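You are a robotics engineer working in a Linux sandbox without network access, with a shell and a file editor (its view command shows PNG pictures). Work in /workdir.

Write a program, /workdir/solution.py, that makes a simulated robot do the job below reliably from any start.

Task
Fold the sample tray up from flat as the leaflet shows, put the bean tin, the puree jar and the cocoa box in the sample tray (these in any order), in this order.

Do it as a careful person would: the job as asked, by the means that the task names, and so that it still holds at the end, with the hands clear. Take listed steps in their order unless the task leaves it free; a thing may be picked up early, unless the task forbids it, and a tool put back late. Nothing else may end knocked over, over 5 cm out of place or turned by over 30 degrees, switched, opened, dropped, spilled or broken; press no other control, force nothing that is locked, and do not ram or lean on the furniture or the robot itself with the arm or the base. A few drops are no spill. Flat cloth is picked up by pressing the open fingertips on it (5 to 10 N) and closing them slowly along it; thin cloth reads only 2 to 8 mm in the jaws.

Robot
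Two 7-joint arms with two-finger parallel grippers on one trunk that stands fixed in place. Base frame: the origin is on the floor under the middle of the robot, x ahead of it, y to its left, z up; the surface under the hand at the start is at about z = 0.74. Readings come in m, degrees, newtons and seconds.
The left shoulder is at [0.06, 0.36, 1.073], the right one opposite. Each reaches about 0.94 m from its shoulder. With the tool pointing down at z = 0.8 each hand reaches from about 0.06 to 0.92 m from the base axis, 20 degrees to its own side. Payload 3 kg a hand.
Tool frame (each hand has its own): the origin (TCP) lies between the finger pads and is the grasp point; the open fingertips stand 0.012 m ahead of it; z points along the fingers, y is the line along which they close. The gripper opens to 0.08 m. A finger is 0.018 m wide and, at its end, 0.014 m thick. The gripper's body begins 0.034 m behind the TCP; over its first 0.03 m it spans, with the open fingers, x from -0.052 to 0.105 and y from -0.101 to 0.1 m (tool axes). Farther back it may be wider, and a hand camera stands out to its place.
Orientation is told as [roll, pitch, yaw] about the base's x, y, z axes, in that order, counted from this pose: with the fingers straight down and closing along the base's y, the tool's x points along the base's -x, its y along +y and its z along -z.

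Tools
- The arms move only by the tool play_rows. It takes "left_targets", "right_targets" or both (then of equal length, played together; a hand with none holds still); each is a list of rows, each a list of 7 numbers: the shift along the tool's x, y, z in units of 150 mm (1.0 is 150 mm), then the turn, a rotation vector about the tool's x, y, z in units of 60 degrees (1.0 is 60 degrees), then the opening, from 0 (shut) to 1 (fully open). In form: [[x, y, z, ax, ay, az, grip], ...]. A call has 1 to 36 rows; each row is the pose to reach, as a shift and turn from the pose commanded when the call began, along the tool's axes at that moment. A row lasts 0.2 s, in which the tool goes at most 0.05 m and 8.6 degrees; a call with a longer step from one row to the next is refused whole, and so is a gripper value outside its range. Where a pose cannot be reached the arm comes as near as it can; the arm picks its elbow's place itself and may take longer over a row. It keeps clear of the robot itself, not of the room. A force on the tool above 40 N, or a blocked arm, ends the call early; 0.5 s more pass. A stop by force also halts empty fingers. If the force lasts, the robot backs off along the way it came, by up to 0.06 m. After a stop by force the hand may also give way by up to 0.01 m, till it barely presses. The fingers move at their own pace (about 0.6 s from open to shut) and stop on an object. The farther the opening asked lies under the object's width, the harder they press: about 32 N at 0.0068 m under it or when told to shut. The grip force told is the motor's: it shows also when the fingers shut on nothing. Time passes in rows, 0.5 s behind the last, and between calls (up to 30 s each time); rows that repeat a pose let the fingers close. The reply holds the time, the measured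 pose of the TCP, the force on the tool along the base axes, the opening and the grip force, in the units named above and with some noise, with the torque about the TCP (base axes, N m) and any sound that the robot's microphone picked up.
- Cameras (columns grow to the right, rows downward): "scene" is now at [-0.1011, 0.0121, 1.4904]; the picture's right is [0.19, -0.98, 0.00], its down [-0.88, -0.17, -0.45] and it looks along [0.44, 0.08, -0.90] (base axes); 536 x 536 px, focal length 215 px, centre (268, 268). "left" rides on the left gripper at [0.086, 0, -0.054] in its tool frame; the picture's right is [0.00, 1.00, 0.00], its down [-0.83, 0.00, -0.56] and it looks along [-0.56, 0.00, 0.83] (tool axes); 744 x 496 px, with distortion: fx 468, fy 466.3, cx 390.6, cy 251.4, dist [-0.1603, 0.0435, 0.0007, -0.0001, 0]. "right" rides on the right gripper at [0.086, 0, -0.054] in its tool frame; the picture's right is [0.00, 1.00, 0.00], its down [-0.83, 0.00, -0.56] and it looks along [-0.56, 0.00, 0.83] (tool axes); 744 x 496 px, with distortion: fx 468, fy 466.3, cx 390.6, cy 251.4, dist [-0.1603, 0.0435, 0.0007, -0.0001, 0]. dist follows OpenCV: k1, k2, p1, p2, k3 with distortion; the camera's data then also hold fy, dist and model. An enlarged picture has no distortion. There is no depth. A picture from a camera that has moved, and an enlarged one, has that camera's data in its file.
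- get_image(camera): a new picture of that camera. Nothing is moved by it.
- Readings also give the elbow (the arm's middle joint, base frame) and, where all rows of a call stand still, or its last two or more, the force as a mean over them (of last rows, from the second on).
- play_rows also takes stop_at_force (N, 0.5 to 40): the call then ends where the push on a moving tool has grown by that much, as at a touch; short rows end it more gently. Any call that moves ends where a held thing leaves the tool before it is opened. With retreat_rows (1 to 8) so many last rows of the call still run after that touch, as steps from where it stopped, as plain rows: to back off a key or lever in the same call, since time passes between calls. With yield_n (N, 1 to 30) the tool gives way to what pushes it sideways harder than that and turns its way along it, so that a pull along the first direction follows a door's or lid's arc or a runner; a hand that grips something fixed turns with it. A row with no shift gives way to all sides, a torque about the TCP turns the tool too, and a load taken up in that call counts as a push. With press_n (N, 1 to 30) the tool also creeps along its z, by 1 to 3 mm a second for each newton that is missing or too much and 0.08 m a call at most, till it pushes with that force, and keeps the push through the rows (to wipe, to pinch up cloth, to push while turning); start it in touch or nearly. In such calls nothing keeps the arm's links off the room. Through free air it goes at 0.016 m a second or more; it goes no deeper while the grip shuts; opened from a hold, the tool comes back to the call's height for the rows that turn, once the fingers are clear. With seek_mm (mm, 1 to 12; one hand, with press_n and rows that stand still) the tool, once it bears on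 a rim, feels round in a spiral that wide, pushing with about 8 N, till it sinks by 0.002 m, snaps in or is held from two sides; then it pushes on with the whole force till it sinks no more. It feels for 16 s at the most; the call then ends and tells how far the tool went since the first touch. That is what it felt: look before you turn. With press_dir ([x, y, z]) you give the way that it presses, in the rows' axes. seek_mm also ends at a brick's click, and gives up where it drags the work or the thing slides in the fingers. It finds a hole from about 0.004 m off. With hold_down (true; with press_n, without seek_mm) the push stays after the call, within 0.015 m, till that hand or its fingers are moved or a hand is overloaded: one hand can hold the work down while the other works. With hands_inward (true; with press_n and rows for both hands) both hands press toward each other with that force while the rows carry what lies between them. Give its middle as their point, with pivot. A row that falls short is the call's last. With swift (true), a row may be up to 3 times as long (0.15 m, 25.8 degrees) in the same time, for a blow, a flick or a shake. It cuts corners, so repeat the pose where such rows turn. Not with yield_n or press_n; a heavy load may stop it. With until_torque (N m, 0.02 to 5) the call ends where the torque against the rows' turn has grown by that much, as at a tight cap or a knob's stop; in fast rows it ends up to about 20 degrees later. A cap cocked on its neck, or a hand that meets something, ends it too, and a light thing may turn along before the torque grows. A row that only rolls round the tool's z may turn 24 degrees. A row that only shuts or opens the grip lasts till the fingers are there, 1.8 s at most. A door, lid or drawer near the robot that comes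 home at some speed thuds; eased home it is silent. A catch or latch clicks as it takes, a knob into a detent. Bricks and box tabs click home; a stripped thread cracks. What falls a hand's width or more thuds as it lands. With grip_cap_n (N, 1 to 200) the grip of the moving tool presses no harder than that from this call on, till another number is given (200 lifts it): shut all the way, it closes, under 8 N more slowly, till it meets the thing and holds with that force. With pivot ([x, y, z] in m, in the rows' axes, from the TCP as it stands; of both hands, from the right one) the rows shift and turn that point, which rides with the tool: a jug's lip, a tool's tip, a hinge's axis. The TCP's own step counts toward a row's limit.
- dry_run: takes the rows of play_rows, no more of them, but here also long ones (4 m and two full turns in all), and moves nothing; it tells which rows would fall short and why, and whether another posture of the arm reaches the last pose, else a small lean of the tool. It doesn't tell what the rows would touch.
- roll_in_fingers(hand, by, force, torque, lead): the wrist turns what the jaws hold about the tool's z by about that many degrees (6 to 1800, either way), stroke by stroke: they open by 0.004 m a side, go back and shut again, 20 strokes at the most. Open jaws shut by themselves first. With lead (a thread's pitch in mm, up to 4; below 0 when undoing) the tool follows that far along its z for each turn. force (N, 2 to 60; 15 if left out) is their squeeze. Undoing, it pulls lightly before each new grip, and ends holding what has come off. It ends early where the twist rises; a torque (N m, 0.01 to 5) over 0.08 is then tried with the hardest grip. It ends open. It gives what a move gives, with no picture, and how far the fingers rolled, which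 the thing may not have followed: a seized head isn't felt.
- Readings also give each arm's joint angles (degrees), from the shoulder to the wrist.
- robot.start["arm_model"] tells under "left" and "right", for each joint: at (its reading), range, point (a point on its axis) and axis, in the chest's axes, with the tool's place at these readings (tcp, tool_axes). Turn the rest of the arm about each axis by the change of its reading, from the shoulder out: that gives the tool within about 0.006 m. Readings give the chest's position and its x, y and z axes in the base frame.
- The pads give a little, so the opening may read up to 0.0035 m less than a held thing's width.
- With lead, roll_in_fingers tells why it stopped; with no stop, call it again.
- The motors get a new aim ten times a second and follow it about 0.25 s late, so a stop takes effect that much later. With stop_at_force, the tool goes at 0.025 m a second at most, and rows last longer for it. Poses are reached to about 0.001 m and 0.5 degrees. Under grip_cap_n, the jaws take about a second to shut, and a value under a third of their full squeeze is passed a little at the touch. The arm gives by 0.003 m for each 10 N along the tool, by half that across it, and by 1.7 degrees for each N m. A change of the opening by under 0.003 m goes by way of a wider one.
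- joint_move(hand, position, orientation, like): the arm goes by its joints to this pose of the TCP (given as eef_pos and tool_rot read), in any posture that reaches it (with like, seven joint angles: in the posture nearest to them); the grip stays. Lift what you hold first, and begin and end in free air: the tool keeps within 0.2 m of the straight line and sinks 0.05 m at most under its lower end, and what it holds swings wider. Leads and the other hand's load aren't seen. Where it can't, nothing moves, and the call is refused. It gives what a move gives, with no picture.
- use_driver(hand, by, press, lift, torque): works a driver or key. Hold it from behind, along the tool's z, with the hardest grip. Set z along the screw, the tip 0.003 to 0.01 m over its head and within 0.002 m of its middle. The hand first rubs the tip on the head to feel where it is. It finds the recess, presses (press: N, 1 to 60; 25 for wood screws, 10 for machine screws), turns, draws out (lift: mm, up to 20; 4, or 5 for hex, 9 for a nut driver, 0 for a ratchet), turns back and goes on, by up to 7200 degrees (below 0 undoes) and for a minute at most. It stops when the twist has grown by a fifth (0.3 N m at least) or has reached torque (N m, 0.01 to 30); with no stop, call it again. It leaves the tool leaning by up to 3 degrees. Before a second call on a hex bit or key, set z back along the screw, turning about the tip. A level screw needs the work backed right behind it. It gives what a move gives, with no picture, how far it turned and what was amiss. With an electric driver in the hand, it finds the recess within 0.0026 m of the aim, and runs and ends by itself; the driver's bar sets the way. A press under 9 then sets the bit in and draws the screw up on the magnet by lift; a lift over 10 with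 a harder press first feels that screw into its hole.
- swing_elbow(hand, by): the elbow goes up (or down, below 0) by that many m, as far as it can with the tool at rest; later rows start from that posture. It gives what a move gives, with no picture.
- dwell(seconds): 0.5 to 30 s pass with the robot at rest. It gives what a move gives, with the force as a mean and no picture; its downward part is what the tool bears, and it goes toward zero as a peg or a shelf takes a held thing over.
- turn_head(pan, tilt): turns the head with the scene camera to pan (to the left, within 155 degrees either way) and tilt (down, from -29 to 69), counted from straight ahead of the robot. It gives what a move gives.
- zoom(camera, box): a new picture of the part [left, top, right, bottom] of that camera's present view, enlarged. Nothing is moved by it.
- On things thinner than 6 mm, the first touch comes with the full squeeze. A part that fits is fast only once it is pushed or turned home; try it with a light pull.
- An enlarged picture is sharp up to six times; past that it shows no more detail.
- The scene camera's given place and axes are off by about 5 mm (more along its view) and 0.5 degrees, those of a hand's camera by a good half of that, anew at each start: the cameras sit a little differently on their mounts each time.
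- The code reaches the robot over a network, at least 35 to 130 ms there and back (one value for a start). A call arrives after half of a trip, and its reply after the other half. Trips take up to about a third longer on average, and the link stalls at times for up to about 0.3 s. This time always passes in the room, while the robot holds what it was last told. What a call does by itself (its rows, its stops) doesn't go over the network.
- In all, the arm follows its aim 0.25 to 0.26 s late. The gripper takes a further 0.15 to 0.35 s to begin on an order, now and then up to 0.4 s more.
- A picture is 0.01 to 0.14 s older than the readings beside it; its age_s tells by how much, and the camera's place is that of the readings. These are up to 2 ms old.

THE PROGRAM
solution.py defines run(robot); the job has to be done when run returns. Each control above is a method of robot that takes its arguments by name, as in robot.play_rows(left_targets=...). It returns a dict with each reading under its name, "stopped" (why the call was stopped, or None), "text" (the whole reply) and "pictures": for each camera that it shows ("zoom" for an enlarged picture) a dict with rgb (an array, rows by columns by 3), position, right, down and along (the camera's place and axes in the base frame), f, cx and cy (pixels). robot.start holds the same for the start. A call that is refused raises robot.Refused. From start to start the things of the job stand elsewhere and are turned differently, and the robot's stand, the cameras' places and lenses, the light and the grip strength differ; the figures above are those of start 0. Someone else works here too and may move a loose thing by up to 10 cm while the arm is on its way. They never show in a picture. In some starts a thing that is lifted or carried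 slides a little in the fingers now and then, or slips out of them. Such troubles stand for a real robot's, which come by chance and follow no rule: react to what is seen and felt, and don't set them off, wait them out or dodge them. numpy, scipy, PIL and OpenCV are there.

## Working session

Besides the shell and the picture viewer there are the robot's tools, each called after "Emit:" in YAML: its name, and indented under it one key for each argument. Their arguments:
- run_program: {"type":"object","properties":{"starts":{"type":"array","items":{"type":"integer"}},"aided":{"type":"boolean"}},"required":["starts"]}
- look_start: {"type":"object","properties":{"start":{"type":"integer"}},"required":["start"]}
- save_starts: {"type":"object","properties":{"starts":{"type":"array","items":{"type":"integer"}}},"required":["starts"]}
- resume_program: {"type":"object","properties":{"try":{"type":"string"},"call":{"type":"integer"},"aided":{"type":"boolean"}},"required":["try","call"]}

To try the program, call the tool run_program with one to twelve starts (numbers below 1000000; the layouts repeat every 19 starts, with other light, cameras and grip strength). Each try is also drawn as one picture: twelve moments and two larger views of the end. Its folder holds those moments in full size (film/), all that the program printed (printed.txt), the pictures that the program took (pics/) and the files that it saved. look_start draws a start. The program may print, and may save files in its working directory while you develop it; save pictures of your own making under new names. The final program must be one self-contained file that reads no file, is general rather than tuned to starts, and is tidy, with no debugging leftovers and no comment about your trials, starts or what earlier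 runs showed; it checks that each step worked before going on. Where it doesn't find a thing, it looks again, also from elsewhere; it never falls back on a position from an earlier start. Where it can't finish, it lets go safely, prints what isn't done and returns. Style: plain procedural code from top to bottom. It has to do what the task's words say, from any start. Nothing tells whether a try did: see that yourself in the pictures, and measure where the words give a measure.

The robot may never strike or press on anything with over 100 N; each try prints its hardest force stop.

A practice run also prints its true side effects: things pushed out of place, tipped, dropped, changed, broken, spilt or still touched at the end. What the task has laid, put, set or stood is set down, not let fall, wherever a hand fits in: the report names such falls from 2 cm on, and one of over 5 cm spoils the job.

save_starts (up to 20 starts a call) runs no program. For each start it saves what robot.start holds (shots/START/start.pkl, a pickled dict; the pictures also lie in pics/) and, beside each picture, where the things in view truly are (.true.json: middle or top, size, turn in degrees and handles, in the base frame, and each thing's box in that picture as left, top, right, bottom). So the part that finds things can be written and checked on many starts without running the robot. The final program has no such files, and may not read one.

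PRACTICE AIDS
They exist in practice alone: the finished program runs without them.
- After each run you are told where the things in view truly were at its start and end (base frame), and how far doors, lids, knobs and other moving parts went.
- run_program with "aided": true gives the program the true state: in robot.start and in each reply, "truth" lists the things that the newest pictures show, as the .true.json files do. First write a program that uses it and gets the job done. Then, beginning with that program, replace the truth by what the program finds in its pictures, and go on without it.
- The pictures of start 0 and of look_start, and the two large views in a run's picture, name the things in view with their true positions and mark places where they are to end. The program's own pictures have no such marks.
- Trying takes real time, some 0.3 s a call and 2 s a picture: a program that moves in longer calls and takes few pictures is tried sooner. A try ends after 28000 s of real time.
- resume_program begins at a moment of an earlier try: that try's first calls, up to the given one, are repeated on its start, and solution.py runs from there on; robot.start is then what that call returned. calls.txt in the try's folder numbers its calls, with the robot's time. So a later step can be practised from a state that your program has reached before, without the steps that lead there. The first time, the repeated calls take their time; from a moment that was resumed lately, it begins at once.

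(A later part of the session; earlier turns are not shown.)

```bash
cd /workdir; for r in runs/080*; do echo == $r; grep -E '^(SAY|FIND|INSIDE|GRASP)' $r/log.txt | cut -c1-170 | tail -40; cat $r/printed.txt | tail -20 | cut -c1-150; done 2>&1 | head -330
```

```text
== runs/080_start4002
INSIDE box [414 -4 1] e1,-1,-89 TILT90
SAY 645 Trying to put the bean tin in the tray: the bean tin is not found.
FIND 648 1 box [414 -4 -1] e1,-1,89 TILT90 lie true [1.0 -2.0 20.0] 90
INSIDE box [414 -4 -1] e1,-1,89 TILT90
SAY 666 Trying to put the bean tin in the tray: the bean tin is not found.
FIND 670 1 box [414 -2 1] e1,1,-89 TILT90 lie true [1.0 -2.0 20.0] 90
INSIDE box [414 -2 1] e1,1,-89 TILT90
SAY 687 Trying to put the bean tin in the tray: the bean tin is not found.
FIND 691 1 box [414 -4 1] e1,-1,-89 TILT90 lie true [1.0 -2.0 20.0] 90
INSIDE box [414 -4 1] e1,-1,-89 TILT90
SAY 708 Trying to put the bean tin in the tray: the bean tin is not found.
FIND 712 1 box [414 -4 -1] e1,-1,89 TILT90 lie true [2.0 -2.0 20.0] 90
INSIDE box [414 -4 -1] e1,-1,89 TILT90
SAY 729 Trying to put the bean tin in the tray: the bean tin is not found.
FIND 733 1 box [414 -4 -1] e1,-1,89 TILT90 lie true [1.0 -2.0 20.0] 90
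INSIDE box [414 -4 -1] e1,-1,89 TILT90
SAY 750 Trying to put the bean tin in the tray: the bean tin is not found.
FIND 754 1 box [414 -4 -1] e1,-1,89 TILT90 lie true [1.0 -2.0 20.0] 90
INSIDE box [414 -4 -1] e1,-1,89 TILT90
SAY 771 Trying to put the bean tin in the tray: the bean tin is not found.
SAY 771 Could not put the bean tin in the tray.
FIND 775 1 box [414 -4 -1] e1,-1,89 TILT90 lie true [2.0 -2.0 20.0] 90
INSIDE box [414 -4 -1] e1,-1,89 TILT90
GRASP 798 jar [549 -369 0] e3,1 right yaw 0.0 gap 45.4
SAY DROP puree jar -10.9 [14.7 -92.9 98.0]
SAY 802 Trying to put the puree jar in the tray: dropped on purpose.
FIND 806 1 box [414 -2 1] e1,1,-89 TILT90 lie true [1.0 -1.0 20.0] 90
FIND 806 1 jar [428 -74 1] e1,-3 TILT90 lie true [15.0 -69.0 25.0] 90
INSIDE box [414 -2 1] e1,1,-89 TILT90 jar [428 -74 1] e1,-3 TILT90
FIND 812 1 jar [427 -55 3] e0,16 TILT90 lie true [15.0 -69.0 25.0] 90
SAY 815 Trying to put the puree jar in the tray: the fingers met something beside the puree jar.
FIND 819 1 box [414 -4 -1] e0,-1,89 TILT90 lie true [1.0 -1.0 20.0] 90
FIND 819 1 jar [430 -74 2] e1,-3 TILT90 lie true [15.0 -69.0 25.0] 90
INSIDE box [414 -4 -1] e0,-1,89 TILT90 jar [430 -74 2] e1,-3 TILT90
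FIND 825 1 jar [429 -56 4] e0,15 TILT90 lie true [15.0 -69.0 25.0] 90
GRASP 828 jar [429 -56 4] e-2,16 TILT90 right yaw 94.0 gap 45.3
FIND 839 1 box [418 -6 -1] e1,0,88 TILT90 lie true [1.0 -1.0 20.0] 90
FIND 839 1 jar [416 -80 -1] e1,-1 TILT90 lie true [-2.0 -74.0 25.0] 90
INSIDE box [418 -6 -1] e1,0,88 TILT90 jar [416 -80 -1] e1,-1 TILT90
SAY 841 Not done: packing the bean tin.
== runs/080_start4003
GRASP 412 box [578 -128 -19] e-1,2,-90 TILT90 right yaw 71.0 gap 50.9
SAY 414 Trying to put the cocoa box in the tray: stopped in row 8 (right hand): the held thing left the tool; the commanded pose is now the measured one.
FIND 418 1 box NONE lie true [11.0 -138.0 18.0] 90
FIND 424 3 box [576 -130 -21] e-1,-3,-88 TILT90 lie true [11.0 -138.0 18.0] 90
INSIDE
FIND 427 1 box [578 -126 -19] e1,1,-86 TILT90 lie true [11.0 -138.0 18.0] 90
GRASP 430 box [578 -126 -19] e0,1,-87 TILT90 right yaw 71.0 gap 51.6
FIND 439 1 box [572 10 -5] e0,0,-89 TILT90 lie true [0.0 -1.0 20.0] 90
INSIDE box [572 10 -5] e0,0,-89 TILT90
FIND 442 1 box [572 10 -7] e0,0,89 TILT90 lie true [0.0 -1.0 20.0] 90
INSIDE box [572 10 -7] e0,0,89 TILT90
GRASP 455 tin [616 408 0] e2,0 left yaw 0.0 gap 50.4
SAY DROP bean tin -0.0 [3.9 104.1 98.0]
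SAY 459 Trying to put the bean tin in the tray: dropped on purpose.
FIND 463 1 box [570 6 -4] e-2,0,-88 TILT90 lie true [1.0 1.0 20.0] 90
FIND 463 1 tin NONE lie true [-3.0 134.0 25.0] 0
FIND 470 3 tin [572 138 0] e-2,-1 up true [-3.0 134.0 25.0] 0
INSIDE box [570 6 -4] e-2,0,-88 TILT90
FIND 473 1 tin [574 138 0] e0,-1 up true [-10.0 133.0 25.0] 0
GRASP 476 tin [574 138 0] e-1,-1 left yaw -90.0 gap 50.6
FIND 485 1 box [572 6 -7] e0,0,89 TILT90 lie true [1.0 1.0 20.0] 90
FIND 485 1 tin [578 66 0] e-1,0 up true [6.0 61.0 27.0] 0
INSIDE box [572 6 -7] e0,0,89 TILT90 tin [578 66 0] e-1,0
FIND 488 1 box [572 6 -7] e0,0,89 TILT90 lie true [0.0 0.0 20.0] 90
FIND 488 1 tin [578 66 0] e-1,0 up true [5.0 61.0 27.0] 0
INSIDE box [572 6 -7] e0,0,89 TILT90 tin [578 66 0] e-1,0
GRASP 501 jar [716 -271 0] e2,0 right yaw 0.0 gap 45.5
SAY DROP puree jar -19.0 [18.7 -85.3 98.0]
SAY 505 Trying to put the puree jar in the tray: dropped on purpose.
FIND 508 1 box [572 6 -7] e0,0,89 TILT90 lie true [0.0 1.0 20.0] 90
FIND 508 1 tin [578 66 0] e-1,0 up true [5.0 61.0 27.0] 0
FIND 508 1 jar [590 -60 0] e1,-3 TILT90 lie true [20.0 -61.0 25.0] 90
INSIDE box [572 6 -7] e0,0,89 TILT90 tin [578 66 0] e-1,0 jar [590 -60 0] e1,-3 TILT90
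FIND 514 1 jar [589 -55 -3] e0,2 TILT90 lie true [20.0 -61.0 25.0] 90
GRASP 517 jar [589 -55 -3] e-1,2 TILT90 right yaw 87.0 gap 45.2
FIND 527 1 box [574 6 -4] e0,0,-89 TILT90 lie true [-0.0 2.0 20.0] 90
FIND 527 1 tin [580 64 0] e-1,-1 up true [5.0 61.0 27.0] 0
FIND 527 1 jar [570 -58 -4] e-1,-3 TILT90 lie true [-1.0 -59.0 25.0] 90
INSIDE box [574 6 -4] e0,0,-89 TILT90 tin [580 64 0] e-1,-1 jar [570 -58 -4] e-1,-3 TILT90
SAY 529 The tray is folded and all three things stand in it.
== runs/080_start4005
FIND 655 1 tin NONE lie true [-11.0 63.0 27.0] 89
FIND 658 1 tin NONE lie true [-11.0 63.0 27.0] 89
FIND 661 1 tin NONE lie true [-11.0 63.0 27.0] 89
FIND 665 1 tin NONE lie true [-11.0 63.0 27.0] 89
SAY 665 Trying to put the bean tin in the tray: the bean tin is not below the hand.
FIND 669 1 box [604 -2 1] e2,-1,-89 TILT90 lie true [-2.0 -0.0 20.0] 90
FIND 669 1 tin NONE lie true [-11.0 63.0 27.0] 89
FIND 676 3 tin [592 64 2] e-2,1 TILT89 lie true [-11.0 63.0 27.0] 89
FIND 676 3 tin NONE lie true [-11.0 63.0 27.0] 89
INSIDE box [604 -2 1] e2,-1,-89 TILT90 tin [592 64 2] e-2,1 TILT89
FIND 679 1 tin NONE lie true [-11.0 63.0 27.0] 89
FIND 682 1 tin NONE lie true [-11.0 63.0 27.0] 89
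FIND 685 1 tin NONE lie true [-11.0 63.0 27.0] 89
FIND 689 1 tin NONE lie true [-11.0 63.0 27.0] 89
FIND 692 1 tin NONE lie true [-11.0 63.0 27.0] 89
SAY 692 Trying to put the bean tin in the tray: the bean tin is not below the hand.
SAY 692 Could not put the bean tin in the tray.
FIND 695 1 box [604 -2 1] e2,-1,-89 TILT90 lie true [-2.0 -0.0 20.0] 90
FIND 695 1 tin NONE lie true [-11.0 63.0 27.0] 89
FIND 701 3 tin [592 64 2] e-2,1 TILT89 lie true [-11.0 63.0 27.0] 89
FIND 701 3 tin NONE lie true [-11.0 63.0 27.0] 89
INSIDE box [604 -2 1] e2,-1,-89 TILT90 tin [592 64 2] e-2,1 TILT89
GRASP 707 jar [522 -319 0] e2,2 right yaw 0.0 gap 45.6
SAY DROP puree jar -13.9 [-9.2 -90.4 98.0]
SAY 711 Trying to put the puree jar in the tray: dropped on purpose.
FIND 714 1 box [602 -2 1] e0,-1,-89 TILT90 lie true [-2.0 -0.0 20.0] 90
FIND 714 1 tin NONE lie true [-10.0 63.0 27.0] 89
FIND 714 1 jar [594 -68 -1] e1,-2 TILT90 lie true [-10.0 -66.0 25.0] 90
FIND 722 3 tin [599 67 3] e5,4 TILT89 lie true [-10.0 63.0 27.0] 89
FIND 722 3 tin NONE lie true [-10.0 63.0 27.0] 89
INSIDE box [602 -2 1] e0,-1,-89 TILT90 jar [594 -68 -1] e1,-2 TILT90 tin [599 67 3] e5,4 TILT89
FIND 725 1 jar [594 -50 -1] e1,16 TILT90 lie true [-10.0 -66.0 25.0] 90
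GRASP 728 jar [594 -50 -1] e2,16 TILT90 right yaw 89.0 gap 45.1
FIND 738 1 box [602 -4 3] e0,-1,-87 TILT90 lie true [-2.0 0.0 20.0] 90
FIND 738 1 tin NONE lie true [-11.0 63.0 27.0] 89
FIND 738 1 jar [607 -79 -1] e1,-2 TILT90 lie true [3.0 -74.0 25.0] 90
FIND 747 3 tin [600 64 0] e6,4 TILT89 lie true [-11.0 63.0 27.0] 89
FIND 747 3 tin NONE lie true [-11.0 63.0 27.0] 89
INSIDE box [602 -4 3] e0,-1,-87 TILT90 jar [607 -79 -1] e1,-2 TILT90 tin [600 64 0] e6,4 TILT89
SAY 747 The tray is folded and all three things stand in it.
== runs/080_start4008
FIND 697 3 tin NONE lie true [14.0 67.0 27.0] 89
FIND 697 3 tin NONE lie true [14.0 67.0 27.0] 89
FIND 702 3 tin NONE lie true [14.0 67.0 27.0] 89
FIND 702 3 tin NONE lie true [14.0 67.0 27.0] 89
INSIDE box [526 -60 1] e1,0,-88 TILT90
SAY 702 Trying to put the bean tin in the tray: the bean tin is not found.
SAY 702 Could not put the bean tin in the tray.
FIND 705 1 box [525 -61 1] e0,-1,-88 TILT90 lie true [37.0 -69.0 20.0] 90
FIND 705 1 tin NONE lie true [13.0 67.0 27.0] 89
FIND 713 3 tin NONE lie true [13.0 67.0 27.0] 89
FIND 713 3 tin NONE lie true [13.0 67.0 27.0] 89
FIND 718 3 tin NONE lie true [13.0 67.0 27.0] 89
FIND 718 3 tin NONE lie true [13.0 67.0 27.0] 89
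FIND 723 3 tin NONE lie true [13.0 67.0 27.0] 89
FIND 723 3 tin NONE lie true [13.0 67.0 27.0] 89
INSIDE box [525 -61 1] e0,-1,-88 TILT90
SAY 729 Trying to put the puree jar in the tray: stopped in row 1 (right hand): the held thing left the tool; the commanded pose is now the measured one.
FIND 735 1 box [526 -60 1] e1,0,-88 TILT90 lie true [37.0 -69.0 20.0] 90
FIND 735 1 tin NONE lie true [14.0 66.0 27.0] 89
FIND 743 3 tin NONE lie true [14.0 66.0 27.0] 89
FIND 743 3 tin NONE lie true [14.0 66.0 27.0] 89
FIND 748 3 tin NONE lie true [14.0 66.0 27.0] 89
FIND 748 3 tin NONE lie true [14.0 66.0 27.0] 89
FIND 753 3 tin NONE lie true [14.0 66.0 27.0] 89
FIND 753 3 tin NONE lie true [14.0 66.0 27.0] 89
INSIDE box [526 -60 1] e1,0,-88 TILT90
GRASP 759 jar [689 -163 0] e2,0 right yaw 0.0 gap 45.3
SAY DROP puree jar -19.5 [48.7 -50.0 98.0]
SAY 763 Trying to put the puree jar in the tray: dropped on purpose.
FIND 766 1 box [526 -61 1] e0,0,-88 TILT90 lie true [37.0 -70.0 20.0] 90
FIND 766 1 tin NONE lie true [13.0 67.0 27.0] 89
FIND 766 1 jar [462 -44 -33] e1,-2 TILT180 up true [-28.0 -52.0 26.0] 180
INSIDE box [526 -61 1] e0,0,-88 TILT90 jar [462 -44 -33] e1,-2 TILT180
FIND 772 1 jar [464 -41 -33] e3,1 TILT180 up true [-28.0 -52.0 26.0] 180
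GRASP 775 jar [464 -41 -33] e3,1 TILT180 right yaw 30.0 gap 45.6
FIND 784 1 box [527 -63 -3] e1,-1,88 TILT90 lie true [37.0 -70.0 20.0] 90
FIND 784 1 tin NONE lie true [14.0 67.0 27.0] 89
FIND 784 1 jar [492 -4 -22] e1,1 TILT180 up true [2.0 -13.0 26.0] 180
INSIDE box [527 -63 -3] e1,-1,88 TILT90 jar [492 -4 -22] e1,1 TILT180
SAY 786 Not done: packing the bean tin.
== runs/080_start4009
FIND 656 1 jar NONE lie true [19.0 -71.0 25.0] 90
FIND 659 1 jar [455 -48 0] e1,24 TILT90 lie true [19.0 -71.0 25.0] 90
FIND 662 1 jar [455 -63 2] e1,9 TILT90 lie true [19.0 -71.0 25.0] 90
SAY 665 Trying to put the puree jar in the tray: the fingers met something beside the puree jar.
FIND 668 1 box [442 0 1] e1,1,89 TILT90 lie true [6.0 1.0 20.0] 90
FIND 668 1 tin [432 76 3] e0,4 TILT89 lie true [-2.0 74.0 27.0] 89
FIND 668 1 jar [456 -73 -1] e0,-1 TILT90 lie true [20.0 -71.0 25.0] 90
INSIDE box [442 0 1] e1,1,89 TILT90 tin [432 76 3] e0,4 TILT89 jar [456 -73 -1] e0,-1 TILT90
FIND 673 1 jar NONE lie true [20.0 -71.0 25.0] 90
FIND 676 1 jar [456 -67 0] e0,5 TILT90 lie true [20.0 -71.0 25.0] 90
SAY 679 Trying to put the puree jar in the tray: the fingers met something beside the puree jar.
FIND 683 1 box [442 0 3] e0,2,-89 TILT90 lie true [6.0 -0.0 20.0] 90
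FIND 683 1 tin [433 71 2] e0,-1 TILT89 lie true [-1.0 74.0 27.0] 89
FIND 683 1 jar [458 -72 1] e1,0 TILT90 lie true [19.0 -71.0 25.0] 90
INSIDE box [442 0 3] e0,2,-89 TILT90 tin [433 71 2] e0,-1 TILT89 jar [458 -72 1] e1,0 TILT90
FIND 688 1 jar NONE lie true [19.0 -71.0 25.0] 90
FIND 691 1 jar NONE lie true [19.0 -71.0 25.0] 90
FIND 694 1 jar NONE lie true [19.0 -71.0 25.0] 90
FIND 697 1 jar [458 -56 0] e1,16 TILT90 lie true [19.0 -71.0 25.0] 90
SAY 700 Trying to put the puree jar in the tray: the fingers met something beside the puree jar.
FIND 704 1 box [446 -2 5] e1,0,-88 TILT90 lie true [5.0 0.0 20.0] 90
FIND 704 1 tin [439 72 2] e0,1 TILT89 lie true [1.0 73.0 27.0] 89
FIND 704 1 jar [464 -74 -1] e0,-2 TILT90 lie true [22.0 -70.0 25.0] 90
INSIDE box [446 -2 5] e1,0,-88 TILT90 tin [439 72 2] e0,1 TILT89 jar [464 -74 -1] e0,-2 TILT90
FIND 709 1 jar NONE lie true [22.0 -70.0 25.0] 90
FIND 712 1 jar [464 -72 -1] e0,0 TILT90 lie true [22.0 -70.0 25.0] 90
SAY 715 Trying to put the puree jar in the tray: the fingers met something beside the puree jar.
FIND 718 1 box [450 -2 2] e2,1,89 TILT90 lie true [5.0 0.0 20.0] 90
FIND 718 1 tin [446 71 7] e0,0 TILT89 lie true [6.0 74.0 27.0] 89
FIND 718 1 jar [470 -75 0] e0,-2 TILT90 lie true [25.0 -71.0 25.0] 90
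INSIDE box [450 -2 2] e2,1,89 TILT90 tin [446 71 7] e0,0 TILT89 jar [470 -75 0] e0,-2 TILT90
FIND 724 1 jar NONE lie true [25.0 -71.0 25.0] 90
FIND 727 1 jar [471 -72 3] e1,1 TILT90 lie true [25.0 -71.0 25.0] 90
GRASP 730 jar [471 -72 3] e0,2 TILT90 right yaw 93.0 gap 45.0
FIND 740 1 box [456 -4 7] e0,1,-89 TILT90 lie true [5.0 0.0 20.0] 90
FIND 740 1 tin NONE lie true [13.0 74.0 27.0] 89
FIND 740 1 jar [446 -62 1] e1,0 TILT90 lie true [-11.0 -55.0 25.0] 90
FIND 747 3 tin [459 67 9] e2,-2 TILT89 lie true [13.0 74.0 27.0] 89
INSIDE box [456 -4 7] e0,1,-89 TILT90 jar [446 -62 1] e1,0 TILT90 tin [459 67 9] e2,-2 TILT89
SAY 747 The tray is folded and all three things stand in it.
== runs/080_start4011
FIND 506 1 box [642 -113 5] e1,0,-11 TILT90 lie true [97.0 -112.0 26.0] 90
GRASP 509 box [642 -113 5] e1,-1,-4 TILT90 right yaw 5.0 gap 35.1
SAY 511 Trying to put the cocoa box in the tray: stopped in row 7 (right hand): the held thing left the tool; the commanded pose is now the measured one.
FIND 514 1 box NONE lie true [94.0 -109.0 26.0] 90
FIND 520 3 box [636 -112 -3] e-1,-2,-13 TILT90 lie true [94.0 -109.0 26.0] 90
INSIDE
FIND 524 1 box [638 -110 -3] e1,0,-13 TILT90 lie true [94.0 -109.0 26.0] 90
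GRASP 527 box [638 -110 -3] e1,1,-46 TILT90 right yaw -3.0 gap 34.9
FIND 538 1 box [546 0 -1] e1,-1,59 TILT90 lie true [1.0 1.0 28.0] 90
INSIDE box [546 0 -1] e1,-1,59 TILT90
FIND 541 1 box [546 0 -1] e1,-1,59 TILT90 lie true [1.0 1.0 28.0] 90
INSIDE box [546 0 -1] e1,-1,59 TILT90
GRASP 553 tin [660 300 0] e1,1 left yaw 0.0 gap 50.1
SAY DROP bean tin -18.9 [11.7 85.0 98.0]
SAY 557 Trying to put the bean tin in the tray: dropped on purpose.
FIND 560 1 box [545 0 -3] e0,-1,38 TILT90 lie true [1.0 1.0 28.0] 90
FIND 560 1 tin [554 44 1] e-6,-1 TILT89 lie true [15.0 45.0 27.0] 89
INSIDE box [545 0 -3] e0,-1,38 TILT90 tin [554 44 1] e-6,-1 TILT89
FIND 565 1 tin [559 40 -2] e-1,-5 TILT89 lie true [15.0 45.0 27.0] 89
GRASP 568 tin [559 40 -2] e0,-6 TILT89 left yaw -92.0 gap 50.1
FIND 577 1 box [546 1 -1] e-1,0,8 TILT90 lie true [2.0 1.0 28.0] 90
FIND 577 1 tin [551 67 -1] e1,2 TILT89 lie true [3.0 65.0 27.0] 89
INSIDE box [546 1 -1] e-1,0,8 TILT90 tin [551 67 -1] e1,2 TILT89
FIND 580 1 box [546 1 -1] e-1,0,8 TILT90 lie true [1.0 1.0 28.0] 90
FIND 580 1 tin [552 67 -2] e2,2 TILT89 lie true [3.0 65.0 27.0] 89
INSIDE box [546 1 -1] e-1,0,8 TILT90 tin [552 67 -2] e2,2 TILT89
GRASP 601 jar [542 -421 0] e1,-2 right yaw 0.0 gap 45.3
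SAY DROP puree jar -14.9 [0.4 -88.7 98.0]
SAY 605 Trying to put the puree jar in the tray: dropped on purpose.
FIND 609 1 box [548 1 -2] e1,0,-14 TILT90 lie true [1.0 1.0 28.0] 90
FIND 609 1 tin [551 66 -1] e1,1 TILT89 lie true [2.0 65.0 27.0] 89
FIND 609 1 jar [546 -57 -2] e0,-1 TILT90 lie true [1.0 -56.0 25.0] 90
INSIDE box [548 1 -2] e1,0,-14 TILT90 tin [551 66 -1] e1,1 TILT89 jar [546 -57 -2] e0,-1 TILT90
FIND 614 1 jar [546 -55 -1] e0,1 TILT90 lie true [1.0 -56.0 25.0] 90
GRASP 617 jar [546 -55 -1] e-1,1 TILT90 right yaw 89.0 gap 45.0
FIND 626 1 box [548 1 -1] e1,0,-13 TILT90 lie true [1.0 1.0 28.0] 90
FIND 626 1 tin [552 66 -1] e2,1 TILT89 lie true [3.0 65.0 27.0] 89
FIND 626 1 jar [546 -60 -3] e0,-2 TILT90 lie true [1.0 -58.0 25.0] 90
INSIDE box [548 1 -1] e1,0,-13 TILT90 tin [552 66 -1] e2,1 TILT89 jar [546 -60 -3] e0,-2 TILT90
SAY 628 The tray is folded and all three things stand in it.
== runs/080_start4012
SAY 817 Trying to put the cocoa box in the tray: dropped on purpose.
FIND 820 1 box NONE lie true [84.0 132.0 26.0] 90
FIND 827 3 box [528 142 3] e7,2,-88 TILT90 lie true [84.0 132.0 26.0] 90
INSIDE
FIND 830 1 box [520 139 -89] e-1,-1,0 TILT90 lie true [84.0 132.0 26.0] 90
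GRASP 833 box [520 139 -89] e-1,-1,-90 TILT90 left yaw 1.0 gap 44.9
FIND 843 1 box [441 9 1] e0,0,65 TILT90 lie true [3.0 2.0 28.0] 90
INSIDE box [441 9 1] e0,0,65 TILT90
FIND 847 1 box [440 10 1] e-1,1,65 TILT90 lie true [3.0 2.0 28.0] 90
INSIDE box [440 10 1] e-1,1,65 TILT90
GRASP 859 tin [348 466 0] e0,-1 left yaw 0.0 gap 50.6
SAY DROP bean tin 0.2 [-9.0 104.1 98.0]
SAY 863 Trying to put the bean tin in the tray: dropped on purpose.
FIND 866 1 box [440 0 1] e-1,0,-14 TILT90 lie true [3.0 5.0 28.0] 90
FIND 866 1 tin NONE lie true [-9.0 138.0 25.0] 0
FIND 872 3 tin [426 132 0] e0,0 up true [-9.0 138.0 25.0] 0
INSIDE box [440 0 1] e-1,0,-14 TILT90
FIND 875 1 tin [426 132 0] e0,0 up true [-9.0 138.0 25.0] 0
GRASP 878 tin [426 132 0] e0,0 left yaw -90.0 gap 50.6
FIND 887 1 box [438 61 -74] e-3,61,-73 TILT90 lie true [3.0 5.0 28.0] 90
FIND 887 1 tin [446 5 1] e8,-55 lie true [1.0 65.0 27.0] 0
INSIDE box [438 61 -74] e-3,61,-73 TILT90 tin [446 5 1] e8,-55
FIND 890 1 box [438 61 -72] e-3,61,-71 TILT90 lie true [3.0 5.0 28.0] 90
FIND 890 1 tin [446 5 1] e8,-55 lie true [1.0 65.0 27.0] 0
INSIDE box [438 61 -72] e-3,61,-71 TILT90 tin [446 5 1] e8,-55
GRASP 904 jar [326 -519 0] e1,-2 right yaw 0.0 gap 45.7
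SAY DROP puree jar -8.1 [-10.9 -96.5 98.0]
SAY 908 Trying to put the puree jar in the tray: dropped on purpose.
FIND 913 1 box [438 61 -74] e-3,61,-42 TILT90 lie true [2.0 5.0 28.0] 90
FIND 913 1 tin [446 5 1] e8,-55 lie true [1.0 65.0 27.0] 0
FIND 913 1 jar [431 -78 0] e0,-2 TILT90 lie true [-10.0 -71.0 25.0] 90
INSIDE box [438 61 -74] e-3,61,-42 TILT90 tin [446 5 1] e8,-55 jar [431 -78 0] e0,-2 TILT90
FIND 918 1 jar NONE lie true [-10.0 -71.0 25.0] 90
FIND 921 1 jar [432 -72 1] e1,4 TILT90 lie true [-10.0 -71.0 25.0] 90
GRASP 924 jar [432 -72 1] e0,4 TILT90 right yaw 91.0 gap 45.0
FIND 935 1 box [436 60 -69] e-5,60,-74 TILT90 lie true [3.0 5.0 28.0] 90
FIND 935 1 tin [444 6 0] e6,-54 lie true [1.0 65.0 27.0] 0
FIND 935 1 jar [440 -64 0] e-1,2 TILT90 lie true [1.0 -61.0 25.0] 90
INSIDE box [436 60 -69] e-5,60,-74 TILT90 tin [444 6 0] e6,-54 jar [440 -64 0] e-1,2 TILT90
SAY 938 The tray is folded and all three things stand in it.
== runs/080_start4013
FIND 800 1 jar NONE lie true [39.0 -145.0 23.0] 90
FIND 803 1 jar NONE lie true [39.0 -145.0 23.0] 90
SAY 803 Trying to put the puree jar in the tray: the puree jar is not below the hand.
FIND 806 1 box [588 -68 1] e0,0,-49 TILT90 lie true [33.0 -70.0 28.0] 90
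FIND 806 1 tin NONE lie true [-30.0 65.0 27.0] 89
FIND 806 1 jar [524 70 0] e-70,213 TILT90 lie true [39.0 -145.0 23.0] 90
INSIDE box [588 -68 1] e0,0,-49 TILT90 jar [524 70 0] e-70,213 TILT90
FIND 812 1 jar NONE lie true [39.0 -145.0 23.0] 90
FIND 815 1 jar [530 68 -1] e-64,211 TILT90 lie true [39.0 -145.0 23.0] 90
SAY 818 Trying to put the puree jar in the tray: the fingers met something beside the puree jar.
FIND 821 1 box [588 -68 1] e0,0,-49 TILT90 lie true [32.0 -70.0 28.0] 90
FIND 821 1 tin NONE lie true [-31.0 65.0 27.0] 89
FIND 821 1 jar [522 70 -27] e-72,213 TILT90 up true [39.0 -145.0 23.0] 90
INSIDE box [588 -68 1] e0,0,-49 TILT90 jar [522 70 -27] e-72,213 TILT90
FIND 826 1 jar NONE lie true [39.0 -145.0 23.0] 90
FIND 829 1 jar [529 67 -1] e-65,210 TILT90 lie true [39.0 -145.0 23.0] 90
SAY 832 Trying to put the puree jar in the tray: the fingers met something beside the puree jar.
FIND 835 1 box [588 -70 1] e0,-2,-49 TILT90 lie true [32.0 -70.0 28.0] 90
FIND 835 1 tin NONE lie true [-31.0 65.0 27.0] 89
FIND 835 1 jar [524 70 0] e-70,213 TILT90 lie true [39.0 -145.0 23.0] 90
INSIDE box [588 -70 1] e0,-2,-49 TILT90 jar [524 70 0] e-70,213 TILT90
FIND 841 1 jar NONE lie true [39.0 -145.0 23.0] 90
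FIND 844 1 jar [529 66 0] e-65,209 TILT90 lie true [39.0 -145.0 23.0] 90
SAY 847 Trying to put the puree jar in the tray: the fingers met something beside the puree jar.
FIND 850 1 box [588 -70 1] e0,-2,-49 TILT90 lie true [33.0 -70.0 28.0] 90
FIND 850 1 tin NONE lie true [-30.0 65.0 27.0] 89
FIND 850 1 jar [523 71 -34] e-71,214 TILT90 up true [40.0 -145.0 23.0] 90
INSIDE box [588 -70 1] e0,-2,-49 TILT90 jar [523 71 -34] e-71,214 TILT90
FIND 857 1 jar NONE lie true [40.0 -145.0 23.0] 90
FIND 860 1 jar [529 66 -1] e-65,209 TILT90 lie true [40.0 -145.0 23.0] 90
SAY 863 Trying to put the puree jar in the tray: the fingers met something beside the puree jar.
FIND 866 1 box [588 -70 1] e0,-2,-49 TILT90 lie true [33.0 -70.0 28.0] 90
FIND 866 1 tin NONE lie true [-31.0 65.0 27.0] 89
FIND 866 1 jar [522 70 -27] e-72,213 TILT90 up true [39.0 -145.0 23.0] 90
INSIDE box [588 -70 1] e0,-2,-49 TILT90 jar [522 70 -27] e-72,213 TILT90
FIND 871 1 jar NONE lie true [39.0 -145.0 23.0] 90
FIND 874 1 jar [529 66 -3] e-65,209 TILT90 lie true [39.0 -145.0 23.0] 90
SAY 877 Trying to put the puree jar in the tray: the fingers met something beside the puree jar.
SAY 877 Could not put the puree jar in the tray.
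SAY 879 Not done: packing the bean tin packing the puree jar.
```

```bash
cd /workdir; cat src/a_head.py; cat src/b_vision.py
```

```text
"""Fold the sample tray up from its flat blank, then put the tin, the jar and the box in it.

Lengths are in mm and angles in degrees; heights count from the table top.
A frame is (x, y, yaw) on the table. The tray's frame has x across the tray, away from
the robot, and y along it. A hand's pose is (x, y, z, yaw, tilt, roll, grip), where
x, y, z is the point midway between the fingertips.
"""
from itertools import product
from types import SimpleNamespace

import cv2
import numpy as np
from scipy.spatial.transform import Rotation

TABLE_TOP = np.array([0.0, 0.0, 740.0])
FINGERS_DOWN = np.diag([-1.0, 1.0, -1.0])
TCP_TO_TIPS = np.array([0.0, 0.0, 12.0])
TIPS_TO_CAMERA = np.array([86.0, 0.0, -66.0])
FINGER = 14.0
SIDES = {"left": 1, "right": -1}
NEAR, FAR = -1, 1
ENDS = (-1, 1)
EARS = [(side, end) for end in ENDS for side in (FAR, NEAR)]
# The angle of every crease: the long walls, the ears, and each end's outer and inner wall.
FLAT = dict.fromkeys([NEAR, FAR, *EARS, *((wall, end) for wall in ("outer", "inner") for end in ENDS)], 0)

# The blank: creases and free edges, measured from its middle.
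WALL_CREASE, WALL_HEIGHT = 66.0, 57.0
EAR_CREASE, END_CREASE, KNEE, FLAP_EDGE = 103.5, 106.0, 163.0, 223.0
# The middle of a finished end wall.
END_WALL = 103.7

# For each thing: its size and its place along the tray.
THINGS = {
    "cocoa box": SimpleNamespace(length=52, width=36, height=46, place=0),
    "bean tin": SimpleNamespace(length=51, width=51, height=50, place=57),
    "puree jar": SimpleNamespace(length=46, width=46, height=49, place=-56),
}


class Trouble(Exception):
    """A step did not go as planned."""


# ---------------------------------------------------------------- geometry

def cos(angle):
    return np.cos(np.radians(angle))


def sin(angle):
    return np.sin(np.radians(angle))


def wrap(angle, period):
    return (angle + period / 2) % period - period / 2


def to_world(frame, points):
    """Points (x, y, ...) of a frame, in the robot's coordinates."""
    out = np.array(points, float)
    x, y = out[..., 0].copy(), out[..., 1].copy()
    out[..., 0] = frame[0] + cos(frame[2]) * x - sin(frame[2]) * y
    out[..., 1] = frame[1] + sin(frame[2]) * x + cos(frame[2]) * y
    return out


def to_frame(frame, points):
    out = np.array(points, float)
    out[..., :2] -= frame[:2]
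    return to_world((0, 0, -frame[2]), out)


def rectangle(x0, x1, y0, y1, z):
    return np.array([(x0, y0, z), (x1, y0, z), (x1, y1, z), (x0, y1, z)], float)


def grid(xs, ys, z):
    x, y = np.meshgrid(xs, ys, indexing="ij")
    return np.stack([x, y, np.full(x.shape, z)], -1).astype(float)


def distance_to_area(points, frame, x0, x1, y0, y1):
    """How far points lie from a rectangle given in a frame; below zero inside it."""
    local = to_frame(frame, points)
    dx = np.maximum(x0 - local[..., 0], local[..., 0] - x1)
    dy = np.maximum(y0 - local[..., 1], local[..., 1] - y1)
    return np.hypot(np.maximum(dx, 0), np.maximum(dy, 0)) + np.minimum(np.maximum(dx, dy), 0)


def wall_points(side, wall, up, y, inward=0.0):
    """Points of a long wall standing at an angle: up the wall, along it, and off its inner face."""
    up, y, inward = np.broadcast_arrays(up, y, inward)
    return np.stack([side * (WALL_CREASE + up * cos(wall) - inward * sin(wall)), y,
                     1.5 + up * sin(wall) + inward * cos(wall)], -1)


def ear_points(side, end, wall, ear, up, out):
    out = np.array(out, float)
    return wall_points(side, wall, up, end * (EAR_CREASE + out * cos(ear)), out * sin(ear))


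def end_panels(end, folds):
    """An end's outer and inner wall; the last two corners of each are its outer edge."""
    outer, inner = folds["outer", end], folds["outer", end] + folds["inner", end]
    foot = np.array([0, end * END_CREASE, 1.5])
    knee = foot + (KNEE - END_CREASE) * np.array([0, end * cos(outer), sin(outer)])
    edge = knee + (FLAP_EDGE - KNEE) * np.array([0, end * cos(inner), sin(inner)])
    across = np.array([[1, 0, 0], [-1, 0, 0]])
    return [np.vstack([foot + WALL_CREASE * across, knee - WALL_CREASE * across]),
            np.vstack([knee + 63 * across, edge - 60.5 * across])]


def tray_panels(folds):
    """The card's panels in the tray's frame, for the given state of its folds."""
    panels = [rectangle(-WALL_CREASE, WALL_CREASE, -END_CREASE, END_CREASE, 1.5)]
    for side in (NEAR, FAR):
        panels.append(wall_points(side, folds[side], [0, 0, WALL_HEIGHT, WALL_HEIGHT],
                                  EAR_CREASE * np.array([-1, 1, 1, -1])))
    for side, end in EARS:
        panels.append(ear_points(side, end, folds[side], folds[side, end],
                                 [1.5, 55, 52, 38, 1.5], [0, 0, 36.5, 61.5, 61.5]))
    return panels + [panel for end in ENDS for panel in end_panels(end, folds)]


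def tray_lines(folds):
    """Points on the thin pale lines seen from above: the slots and the cut edges of standing panels."""
    open_ends = [end for end in ENDS if folds["outer", end] < 80]
    lines = [grid(side * np.arange(22, 49, 2), [end * 100.3], 1.5)[:, 0] for side in (NEAR, FAR) for end in open_ends]
    out = np.arange(2, 61, 2)
    for end in ENDS:
        if 30 < folds["outer", end] + folds["inner", end] < 170:
            lines.append(np.linspace(*end_panels(end, folds)[1][2:], 60))
    for side in (NEAR, FAR):
        if folds[side] > 45:
            lines.append(wall_points(side, folds[side], WALL_HEIGHT, np.arange(-100, 101, 2)))
            lines += [ear_points(side, end, folds[side], folds[side, end],
                                 np.interp(out, [0, 36.5, 61.5], [55, 52, 38]), out) for end in open_ends]
    return np.vstack(lines)


# ---------------------------------------------------------------- pictures

def project(view, points):
    ray = (points - view.position) @ view.axes.T
    return view.centre + view.f * ray[..., :2] / np.maximum(ray[..., 2:], 1.0)


def unproject(view, pixel, z):
    ray = np.append((pixel - view.centre) / view.f, 1) @ view.axes
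    return view.position + ray * (z - view.position[2]) / min(ray[2], -1e-3)


def in_picture(view, points):
    pixels = project(view, points)
    return bool((pixels > 0).all() and (pixels < view.bright.shape[::-1]).all())


def sample(view, image, points):
    """An image's values where a grid of points shows in it; zero outside the picture."""
    pixels = project(view, points).astype(np.float32)
    return cv2.remap(np.asarray(image, np.float32), pixels[..., 0], pixels[..., 1], cv2.INTER_LINEAR)


def prepare(picture):
    """A picture free of distortion, with colours relative to the table's, and its camera."""
    rgb, f = np.ascontiguousarray(picture["rgb"]), picture["f"]
    centre = np.array([picture["cx"], picture["cy"]]) - 0.5
    if picture.get("dist") is not None:
        lens = np.array([[f, 0, centre[0]], [0, picture["fy"], centre[1]], [0, 0, 1]])
        f = 0.92 * f
        ideal = np.array([[f, 0, centre[0]], [0, f, centre[1]], [0, 0, 1]])
        rgb = cv2.undistort(rgb, lens, np.array(picture["dist"], float), None, ideal)
    view = SimpleNamespace(position=np.array(picture["position"]) * 1000 - TABLE_TOP, f=f, centre=centre,
                           axes=np.array([picture[name] for name in ("right", "down", "along")]))
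    rgb = cv2.GaussianBlur(rgb.astype(np.float32), (0, 0), 0.7)
    seen = sample(view, rgb, grid(np.arange(300, 800, 5), np.arange(-600, 600, 5), 0)).reshape(-1, 3)
    pale = seen[(seen[:, 0] > 0.85 * seen[:, 1]) & (seen[:, 0] < 1.3 * seen[:, 1]) & (seen[:, 1] > 30)]
    if len(pale) < 20:
        raise Trouble("the table is not in the picture")
    view.colour = rgb / np.median(pale[pale[:, 1] >= np.median(pale[:, 1])], axis=0)
    view.bright = view.colour.mean(axis=2)
    red = (view.colour[..., 0] + 0.02) / (view.colour[..., 1] + 0.02)
    blue = (view.colour[..., 2] + 0.02) / (view.colour[..., 1] + 0.02)
    view.teal = (red < 0.68) & (blue > 0.9) & (blue < 1.5)
    view.orange = (red > 1.15) & (red - 1 > 0.7 * (1 - blue)) & (blue < 1.15)
    view.purple = (red > 1.22) & (blue > 1.3) & (view.bright > 0.18)
    view.cream = (abs(red - 1) < 0.09) & (abs(blue - 1) < 0.09) & (view.bright > 0.45)
    return view


def covered(view, evidence, panels):
    """The sum of the evidence within the outline that convex panels have in a picture."""
    canvas = np.zeros(evidence.shape, np.uint8)
    for panel in panels:
        corners = np.round(np.clip(project(view, panel), -4000, 4000) * 16).astype(np.int32)
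        cv2.fillConvexPoly(canvas, cv2.convexHull(corners), 1, shift=4)
    return cv2.mean(evidence, canvas)[0] * cv2.countNonZero(canvas)


def climb(score, start, steps, moves=None):
    """The values that score best, by a pattern search with shrinking steps."""
    values = np.array(start, float)
    moves = np.eye(len(values)) if moves is None else moves
    best = score(values)
    for step in steps:
        for _ in range(12):
            before = best
            for change in np.vstack([moves, -moves]) * step:
                trial = score(values + change)
                if trial > best:
                    values, best = values + change, trial
            if best == before:
                break
    return values


def blobs(mask, least):
    """The outlines of a mask's connected parts, largest first."""
    outlines = cv2.findContours(mask.astype(np.uint8), cv2.RETR_EXTERNAL, cv2.CHAIN_APPROX_NONE)[0]
    return sorted((o for o in outlines if cv2.contourArea(o) >= least), key=cv2.contourArea, reverse=True)


def filled(shape, outline):
    return cv2.fillPoly(np.zeros(shape, np.uint8), [outline], 1)


# ---------------------------------------------------------------- finding the tray, the table and the things

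PLAN_STEP = 2
PLAN_XS, PLAN_YS = np.arange(150, 1100, PLAN_STEP), np.arange(-800, 800, PLAN_STEP)


def plan_point(column, row):
    return np.stack([PLAN_XS[0] + PLAN_STEP * row, PLAN_YS[0] + PLAN_STEP * column], -1)


def around(point, radius):
    return np.linalg.norm(grid(PLAN_XS, PLAN_YS, 0)[..., :2] - point[:2], axis=2) < radius


def within(region, point):
    row, column = np.round((point[:2] - plan_point(0, 0)) / PLAN_STEP).astype(int)
    return 0 <= row < region.shape[0] and 0 <= column < region.shape[1] and bool(region[row, column])


def angles_to_try(crease):
    if crease in EARS:
        return range(-40, 101, 4)
    if crease in (NEAR, FAR):
        return range(0, 105, 4)
    return range(0, 91, 10) if crease[0] == "outer" else range(0, 181, 15)


def card_evidence(view):
    """One where a picture shows card, minus one where it shows table, and zero on the fingers."""
    table = ~view.teal & (view.bright > 0.3) & (view.colour[..., 2] < 1.15 * view.colour[..., 0])
    return view.teal.astype(np.float32) - table


def seeming_place(view, guess):
    """Where the middle of the flat blank seems to be in a picture, its height included."""
    evidence, panels = card_evidence(view), tray_panels(FLAT)

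    def score(values):
        x, y, z, turn = values
        return covered(view, evidence, [to_world((x, y, turn / 2), panel) + (0, 0, z) for panel in panels])

    return climb(score, (guess[0], guess[1], 0, 2 * guess[2]), (8, 4, 2, 1, 0.5, 0.25))[:3]


def fit_tray(view, guess, folds, loose=(), close=False):
    """The tray's frame and the angles of its loose creases that explain a picture best, or None."""
    teal, evidence = view.teal.astype(np.float32), card_evidence(view)
    # The card's brown cut edges are redder than its face and darker than the table.
    ridges = cv2.morphologyEx(view.colour[..., 0] - view.colour[..., 2], cv2.MORPH_TOPHAT, np.ones((9, 9)))
    on_table = cv2.dilate(view.teal.astype(np.uint8), np.ones((7, 7))) == 0
    ridges = np.maximum(ridges, on_table * cv2.morphologyEx(view.colour[..., 2], cv2.MORPH_BLACKHAT, np.ones((9, 9))))
    if close:
        evidence[(ridges > 0.05) & (evidence < 0)] = 0
    ridges = cv2.GaussianBlur(np.clip(ridges / 0.15 - 0.15, 0, 1), (0, 0), 1.5)
    least, most = ([angles_to_try(crease)[k] for crease in loose] for k in (0, -1))

    def state(values):
        return values[:3] * (1, 1, 0.5), {**folds, **dict(zip(loose, np.clip(values[3:], least, most)))}

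    def total(image, values):
        frame, angles = state(values)
        return covered(view, image, [to_world(frame, panel) for panel in tray_panels(angles)])

    def score(values):
        frame, angles = state(values)
        lines = sample(view, ridges, to_world(frame, tray_lines(angles))[None]).sum() if close else 0
        # A long wall or an ear counts as folded only if its edge shows there.
        doubt = 600 * sum(angles[side] > 45 for side in (NEAR, FAR)) + 150 * sum(angles[ear] > 45 for ear in EARS)
        return total(evidence, values) + 25 * lines - doubt

    def scan(values, creases):
        trials = np.array(list(product(*map(angles_to_try, creases))))
        candidates = np.tile(values, (len(trials), 1))
        candidates[:, [3 + loose.index(crease) for crease in creases]] = trials
        return max([values, *candidates], key=score)

    values = np.array([guess[0], guess[1], 2 * guess[2]] + [folds[crease] for crease in loose], float)
    moves = np.eye(len(values))
    groups = [[("outer", end), ("inner", end)] for end in ENDS if ("outer", end) in loose]
    for creases in groups:
        values = scan(values, creases)
    groups += [[crease] for crease in loose if crease in (NEAR, FAR, *EARS)]
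    values = climb(score, values, (16, 8, 4, 2, 1), moves[:3])
    # The base may also shift under its walls while their tops stay where they are.
    shear = np.array([1, 0, 0] + [crease if crease in (NEAR, FAR) else 0 for crease in loose])
    for _ in range(2 if loose else 0):
        for creases in groups:
            values = scan(values, creases)
        values = max((values + shear * shift for shift in range(-12, 13, 2)), key=score)
        values = climb(score, values, (2, 1, 0.5), np.vstack([moves, shear]))
    area = total(np.ones_like(teal), values)
    if total(teal, values) > 0.45 * area and total(view.cream.astype(np.float32), values) < 0.2 * area:
        return state(values)
    return None


def find_tray(view, folds, loose):
    """The tray's frame from a wide picture, or None. Its loose creases may have moved since they were measured."""
    teal = sample(view, view.teal, grid(PLAN_XS, PLAN_YS, 0)) > 0.5
    teal[:, abs(PLAN_YS) > 560] = False
    guesses = []
    for outline in blobs(cv2.morphologyEx(teal.astype(np.uint8), cv2.MORPH_CLOSE, np.ones((3, 3))), 2500)[:3]:
        rows, columns = np.nonzero(filled(teal.shape, cv2.convexHull(outline)))
        points = plan_point(columns, rows)
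        along = np.linalg.eigh(np.cov(points.T))[1][:, 1]
        guesses.append((*points.mean(axis=0), wrap(np.degrees(np.arctan2(along[1], along[0])) - 90, 180)))
    for guess in sorted(guesses, key=lambda guess: np.hypot(*guess[:2])):
        fit = fit_tray(view, guess, folds) or fit_tray(view, guess, folds, loose)
        if fit:
            return fit[0]
    return None


def find_table(view, tray):
    """The table's outline and bare parts, a frame on its near edge, and the depth up to the leaflet."""
    plan = grid(PLAN_XS, PLAN_YS, 0)
    cream = (sample(view, view.cream, plan) > 0.5).astype(np.uint8)
    blank = np.minimum(distance_to_area(plan, tray, -123, 123, -165, 165),
                       distance_to_area(plan, tray, -66, 66, -225, 225))
    solid = cv2.morphologyEx(cream, cv2.MORPH_OPEN, np.ones((9, 9)))
    parts = [o for o in blobs(solid, 1500) if blank[filled(cream.shape, o) > 0].min() < 40]
    if not parts:
        raise Trouble("the table is not found")
    # The near edge is the line that most of the border lies on; the arms and the blank hide parts of it.
    shown = cv2.fillPoly(np.zeros_like(cream), parts, 1)
    columns = np.flatnonzero((abs(PLAN_YS) < 450) & shown.any(axis=0))
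    border = plan_point(columns, shown.argmax(axis=0)[columns])
    edge = max((np.array([x, 0, yaw]) for x in range(150, 600, 2) for yaw in np.arange(-10, 10.1, 0.5)),
               key=lambda line: np.maximum(5 - abs(to_frame(line, border)[:, 0]), 0).sum())
    top = filled(cream.shape, cv2.convexHull(np.vstack(parts))) & (to_frame(edge, plan)[..., 0] > 0)
    drawings = (sample(view, view.teal, plan) > 0.5) & (blank > 15) & (cv2.erode(top, np.ones((15, 15))) > 0)
    drawings = to_frame(edge, plan[cv2.morphologyEx(drawings.astype(np.uint8), cv2.MORPH_OPEN, np.ones((7, 7))) > 0])
    drawings = drawings[drawings[:, 0] > 250]
    if len(drawings) < 200:
        raise Trouble("the leaflet is not found")
    lowest = drawings[drawings[:, 0] < drawings[:, 0].min() + 130]
    return SimpleNamespace(top=top, edge=edge, bare=top & (cream | (blank < 15)), depth=drawings[:, 0].min() - 58,
                           leaflet=(lowest[:, 1].min() - 25, lowest[:, 1].max() + 25))


def find_tin(view, region):
    """The tin shows a darker disc in a steel ring; glare and reflections may hide some of the edge between them."""
    plan = grid(PLAN_XS, PLAN_YS, THINGS["bean tin"].height)
    image = sample(view, view.colour[..., 2], plan)
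    steel = image * (sample(view, view.teal | view.orange | view.purple, plan) < 0.5)
    x, y = np.meshgrid(*[np.arange(-14, 15) * PLAN_STEP] * 2)
    radius, sector = np.hypot(x, y), np.round(np.arctan2(y, x) * 8 / np.pi) % 16

    def mean(values, part):
        return cv2.filter2D(values, -1, (part / part.sum()).astype(np.float32))

    ring, disc = abs(radius - 21.5) < 1.5, abs(radius - 14.5) < 2
    steps = np.array([mean(steel, ring & (sector == k)) - mean(image, disc & (sector == k)) for k in range(16)])
    share = np.clip(steps / 0.35, -1, 1).mean(axis=0) * region * (mean(image, radius < 17) < 1.0)
    row, column = np.unravel_index(cv2.GaussianBlur(share + 0.2 * steps.mean(axis=0), (0, 0), 1).argmax(), share.shape)
    return np.array([*plan_point(column, row), 0.0]), 2 * share[row, column] - 1


def find_jar(view, region):
    """The jar shows its purple lid."""
    purple = sample(view, view.purple, grid(PLAN_XS, PLAN_YS, THINGS["puree jar"].height - 6)) * region > 0.5
    for outline in blobs(purple, 100)[:1]:
        hull = cv2.moments(cv2.convexHull(outline))
        share = hull["m00"] * PLAN_STEP ** 2 / 1900
        return np.array([*plan_point(hull["m10"] / hull["m00"], hull["m01"] / hull["m00"]), 0.0]), min(share, 1 / share)
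    return None, 0.0


def find_box(view, region):
    """The box is orange but for its lettering and a label low on its side; its length is its frame's y."""
    box = THINGS["cocoa box"]
    top, foot = (rectangle(-box.width / 2, box.width / 2, -box.length / 2, box.length / 2, z) for z in (box.height, 0))
    found = (None, 0.0)
    # Glare and lettering leave holes in the top.
    solid = cv2.fillPoly(np.zeros(view.orange.shape, np.uint8), blobs(view.orange, 100), 1)
    for outline in blobs(cv2.morphologyEx(solid, cv2.MORPH_OPEN, np.ones((5, 5))), 150):
        hull = filled(view.orange.shape, cv2.convexHull(outline)).astype(np.float32)
        middle = unproject(view, outline[:, 0].mean(axis=0), 0.7 * box.height)
        area = hull.sum() * (np.linalg.norm(middle - view.position) / view.f) ** 2
        if not (within(region, middle) and 1000 < area < 8000):
            continue
        ones, inside, missing = np.ones_like(hull), 1.2 * hull - 0.2, 1 - hull

        def score(frame):
            return (covered(view, inside, [to_world(frame, np.vstack([top, foot]))])
                    - covered(view, missing, [to_world(frame, top)]))

        frame = max((climb(score, (*middle[:2], yaw), (8, 4, 2, 1, 0.5)) for yaw in (-60, 0, 60)), key=score)
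        lid, body = [to_world(frame, top)], [to_world(frame, np.vstack([top, foot]))]
        match = min(covered(view, hull, lid) / max(covered(view, ones, lid), 1), covered(view, hull, body) / hull.sum())
        if in_picture(view, body[0]) and match ** 2 > found[1]:
            found = (frame, match ** 2)
    return found


def resting_shapes(thing):
    """The corners of a thing that stands upright, and of one that lies on each of its sides."""
    if thing.length != thing.width:
        sizes = np.array([thing.width, thing.length, thing.height])
        return [np.array(list(product((-0.5, 0.5), (-0.5, 0.5), (0, 1)))) * np.roll(sizes, k) for k in range(3)]
    radius, angles = thing.width / 2, np.arange(0, 360, 15)
    upright = np.array([(radius * cos(a), radius * sin(a), z) for a in angles for z in (0, thing.height)])
    return [upright, upright[:, [0, 2, 1]] + (0, -thing.height / 2, radius)]


def find_outline(view, region, shape):
    """Where the outline of a convex shape shows best, with a plain ground round it, whatever its colours."""
    image = np.dstack([np.log(view.colour + 0.1), view.teal.astype(np.float32)])

    def scores(frame, shifts):
        middle = np.array([frame[0], frame[1], 25.0])
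        corners = project(view, to_world(frame, shape)) - project(view, middle)
        hull = cv2.convexHull(corners.astype(np.float32))[:, 0]
        hull = np.vstack([hull, hull[:1]])
        along = np.append(0, np.linalg.norm(np.diff(hull, axis=0), axis=1).cumsum())
        rim = np.stack([np.interp(np.arange(48) * along[-1] / 48, along, hull[:, k]) for k in (0, 1)], -1)
        centres = project(view, middle + shifts)[:, None]
        inside, outside, beyond = (cv2.remap(image, (centres + rim * size).astype(np.float32), None, cv2.INTER_LINEAR,
                                             borderMode=cv2.BORDER_REPLICATE) for size in (0.94, 1.06, 1.18))
        edge, clutter = (np.linalg.norm(step[..., :3], axis=2) for step in (inside - outside, outside - beyond))
        clear = np.clip((edge - 0.7 * clutter) / 0.15, 0, 1)
        return (clear * (1 - inside[..., 3])).mean(axis=1)

    places = grid(PLAN_XS, PLAN_YS, 0)[::2, ::2][region[::2, ::2] > 0]
    tiles = places[:, :2] // 60
    found = []
    for tile in np.unique(tiles, axis=0):
        spots = places[(tiles == tile).all(axis=1)]
        middle = spots.mean(axis=0)
        for yaw in range(-90, 90, 15) if in_picture(view, middle) else ():
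            values = scores((*middle[:2], yaw), spots - middle)
            if values.max() < 0.25:
                break
            found.append((values.max(), (*spots[values.argmax(), :2], yaw)))

    def score(frame):
        return scores(frame, np.zeros((1, 3)))[0]

    frames = [climb(score, frame, (4, 2, 1)) for _, frame in sorted(found)[-8:]]
    return max(((frame, score(frame)) for frame in frames), key=lambda fit: fit[1], default=(None, 0.0))


FINDERS = {"bean tin": find_tin, "puree jar": find_jar, "cocoa box": find_box}


def best_sighting(finder, views, region):
    """A thing's frame from the picture that shows it best, or None."""
    frame, match = max((finder(view, region) for view in views), key=lambda found: found[1])
    return frame if match > 0.55 else None
```

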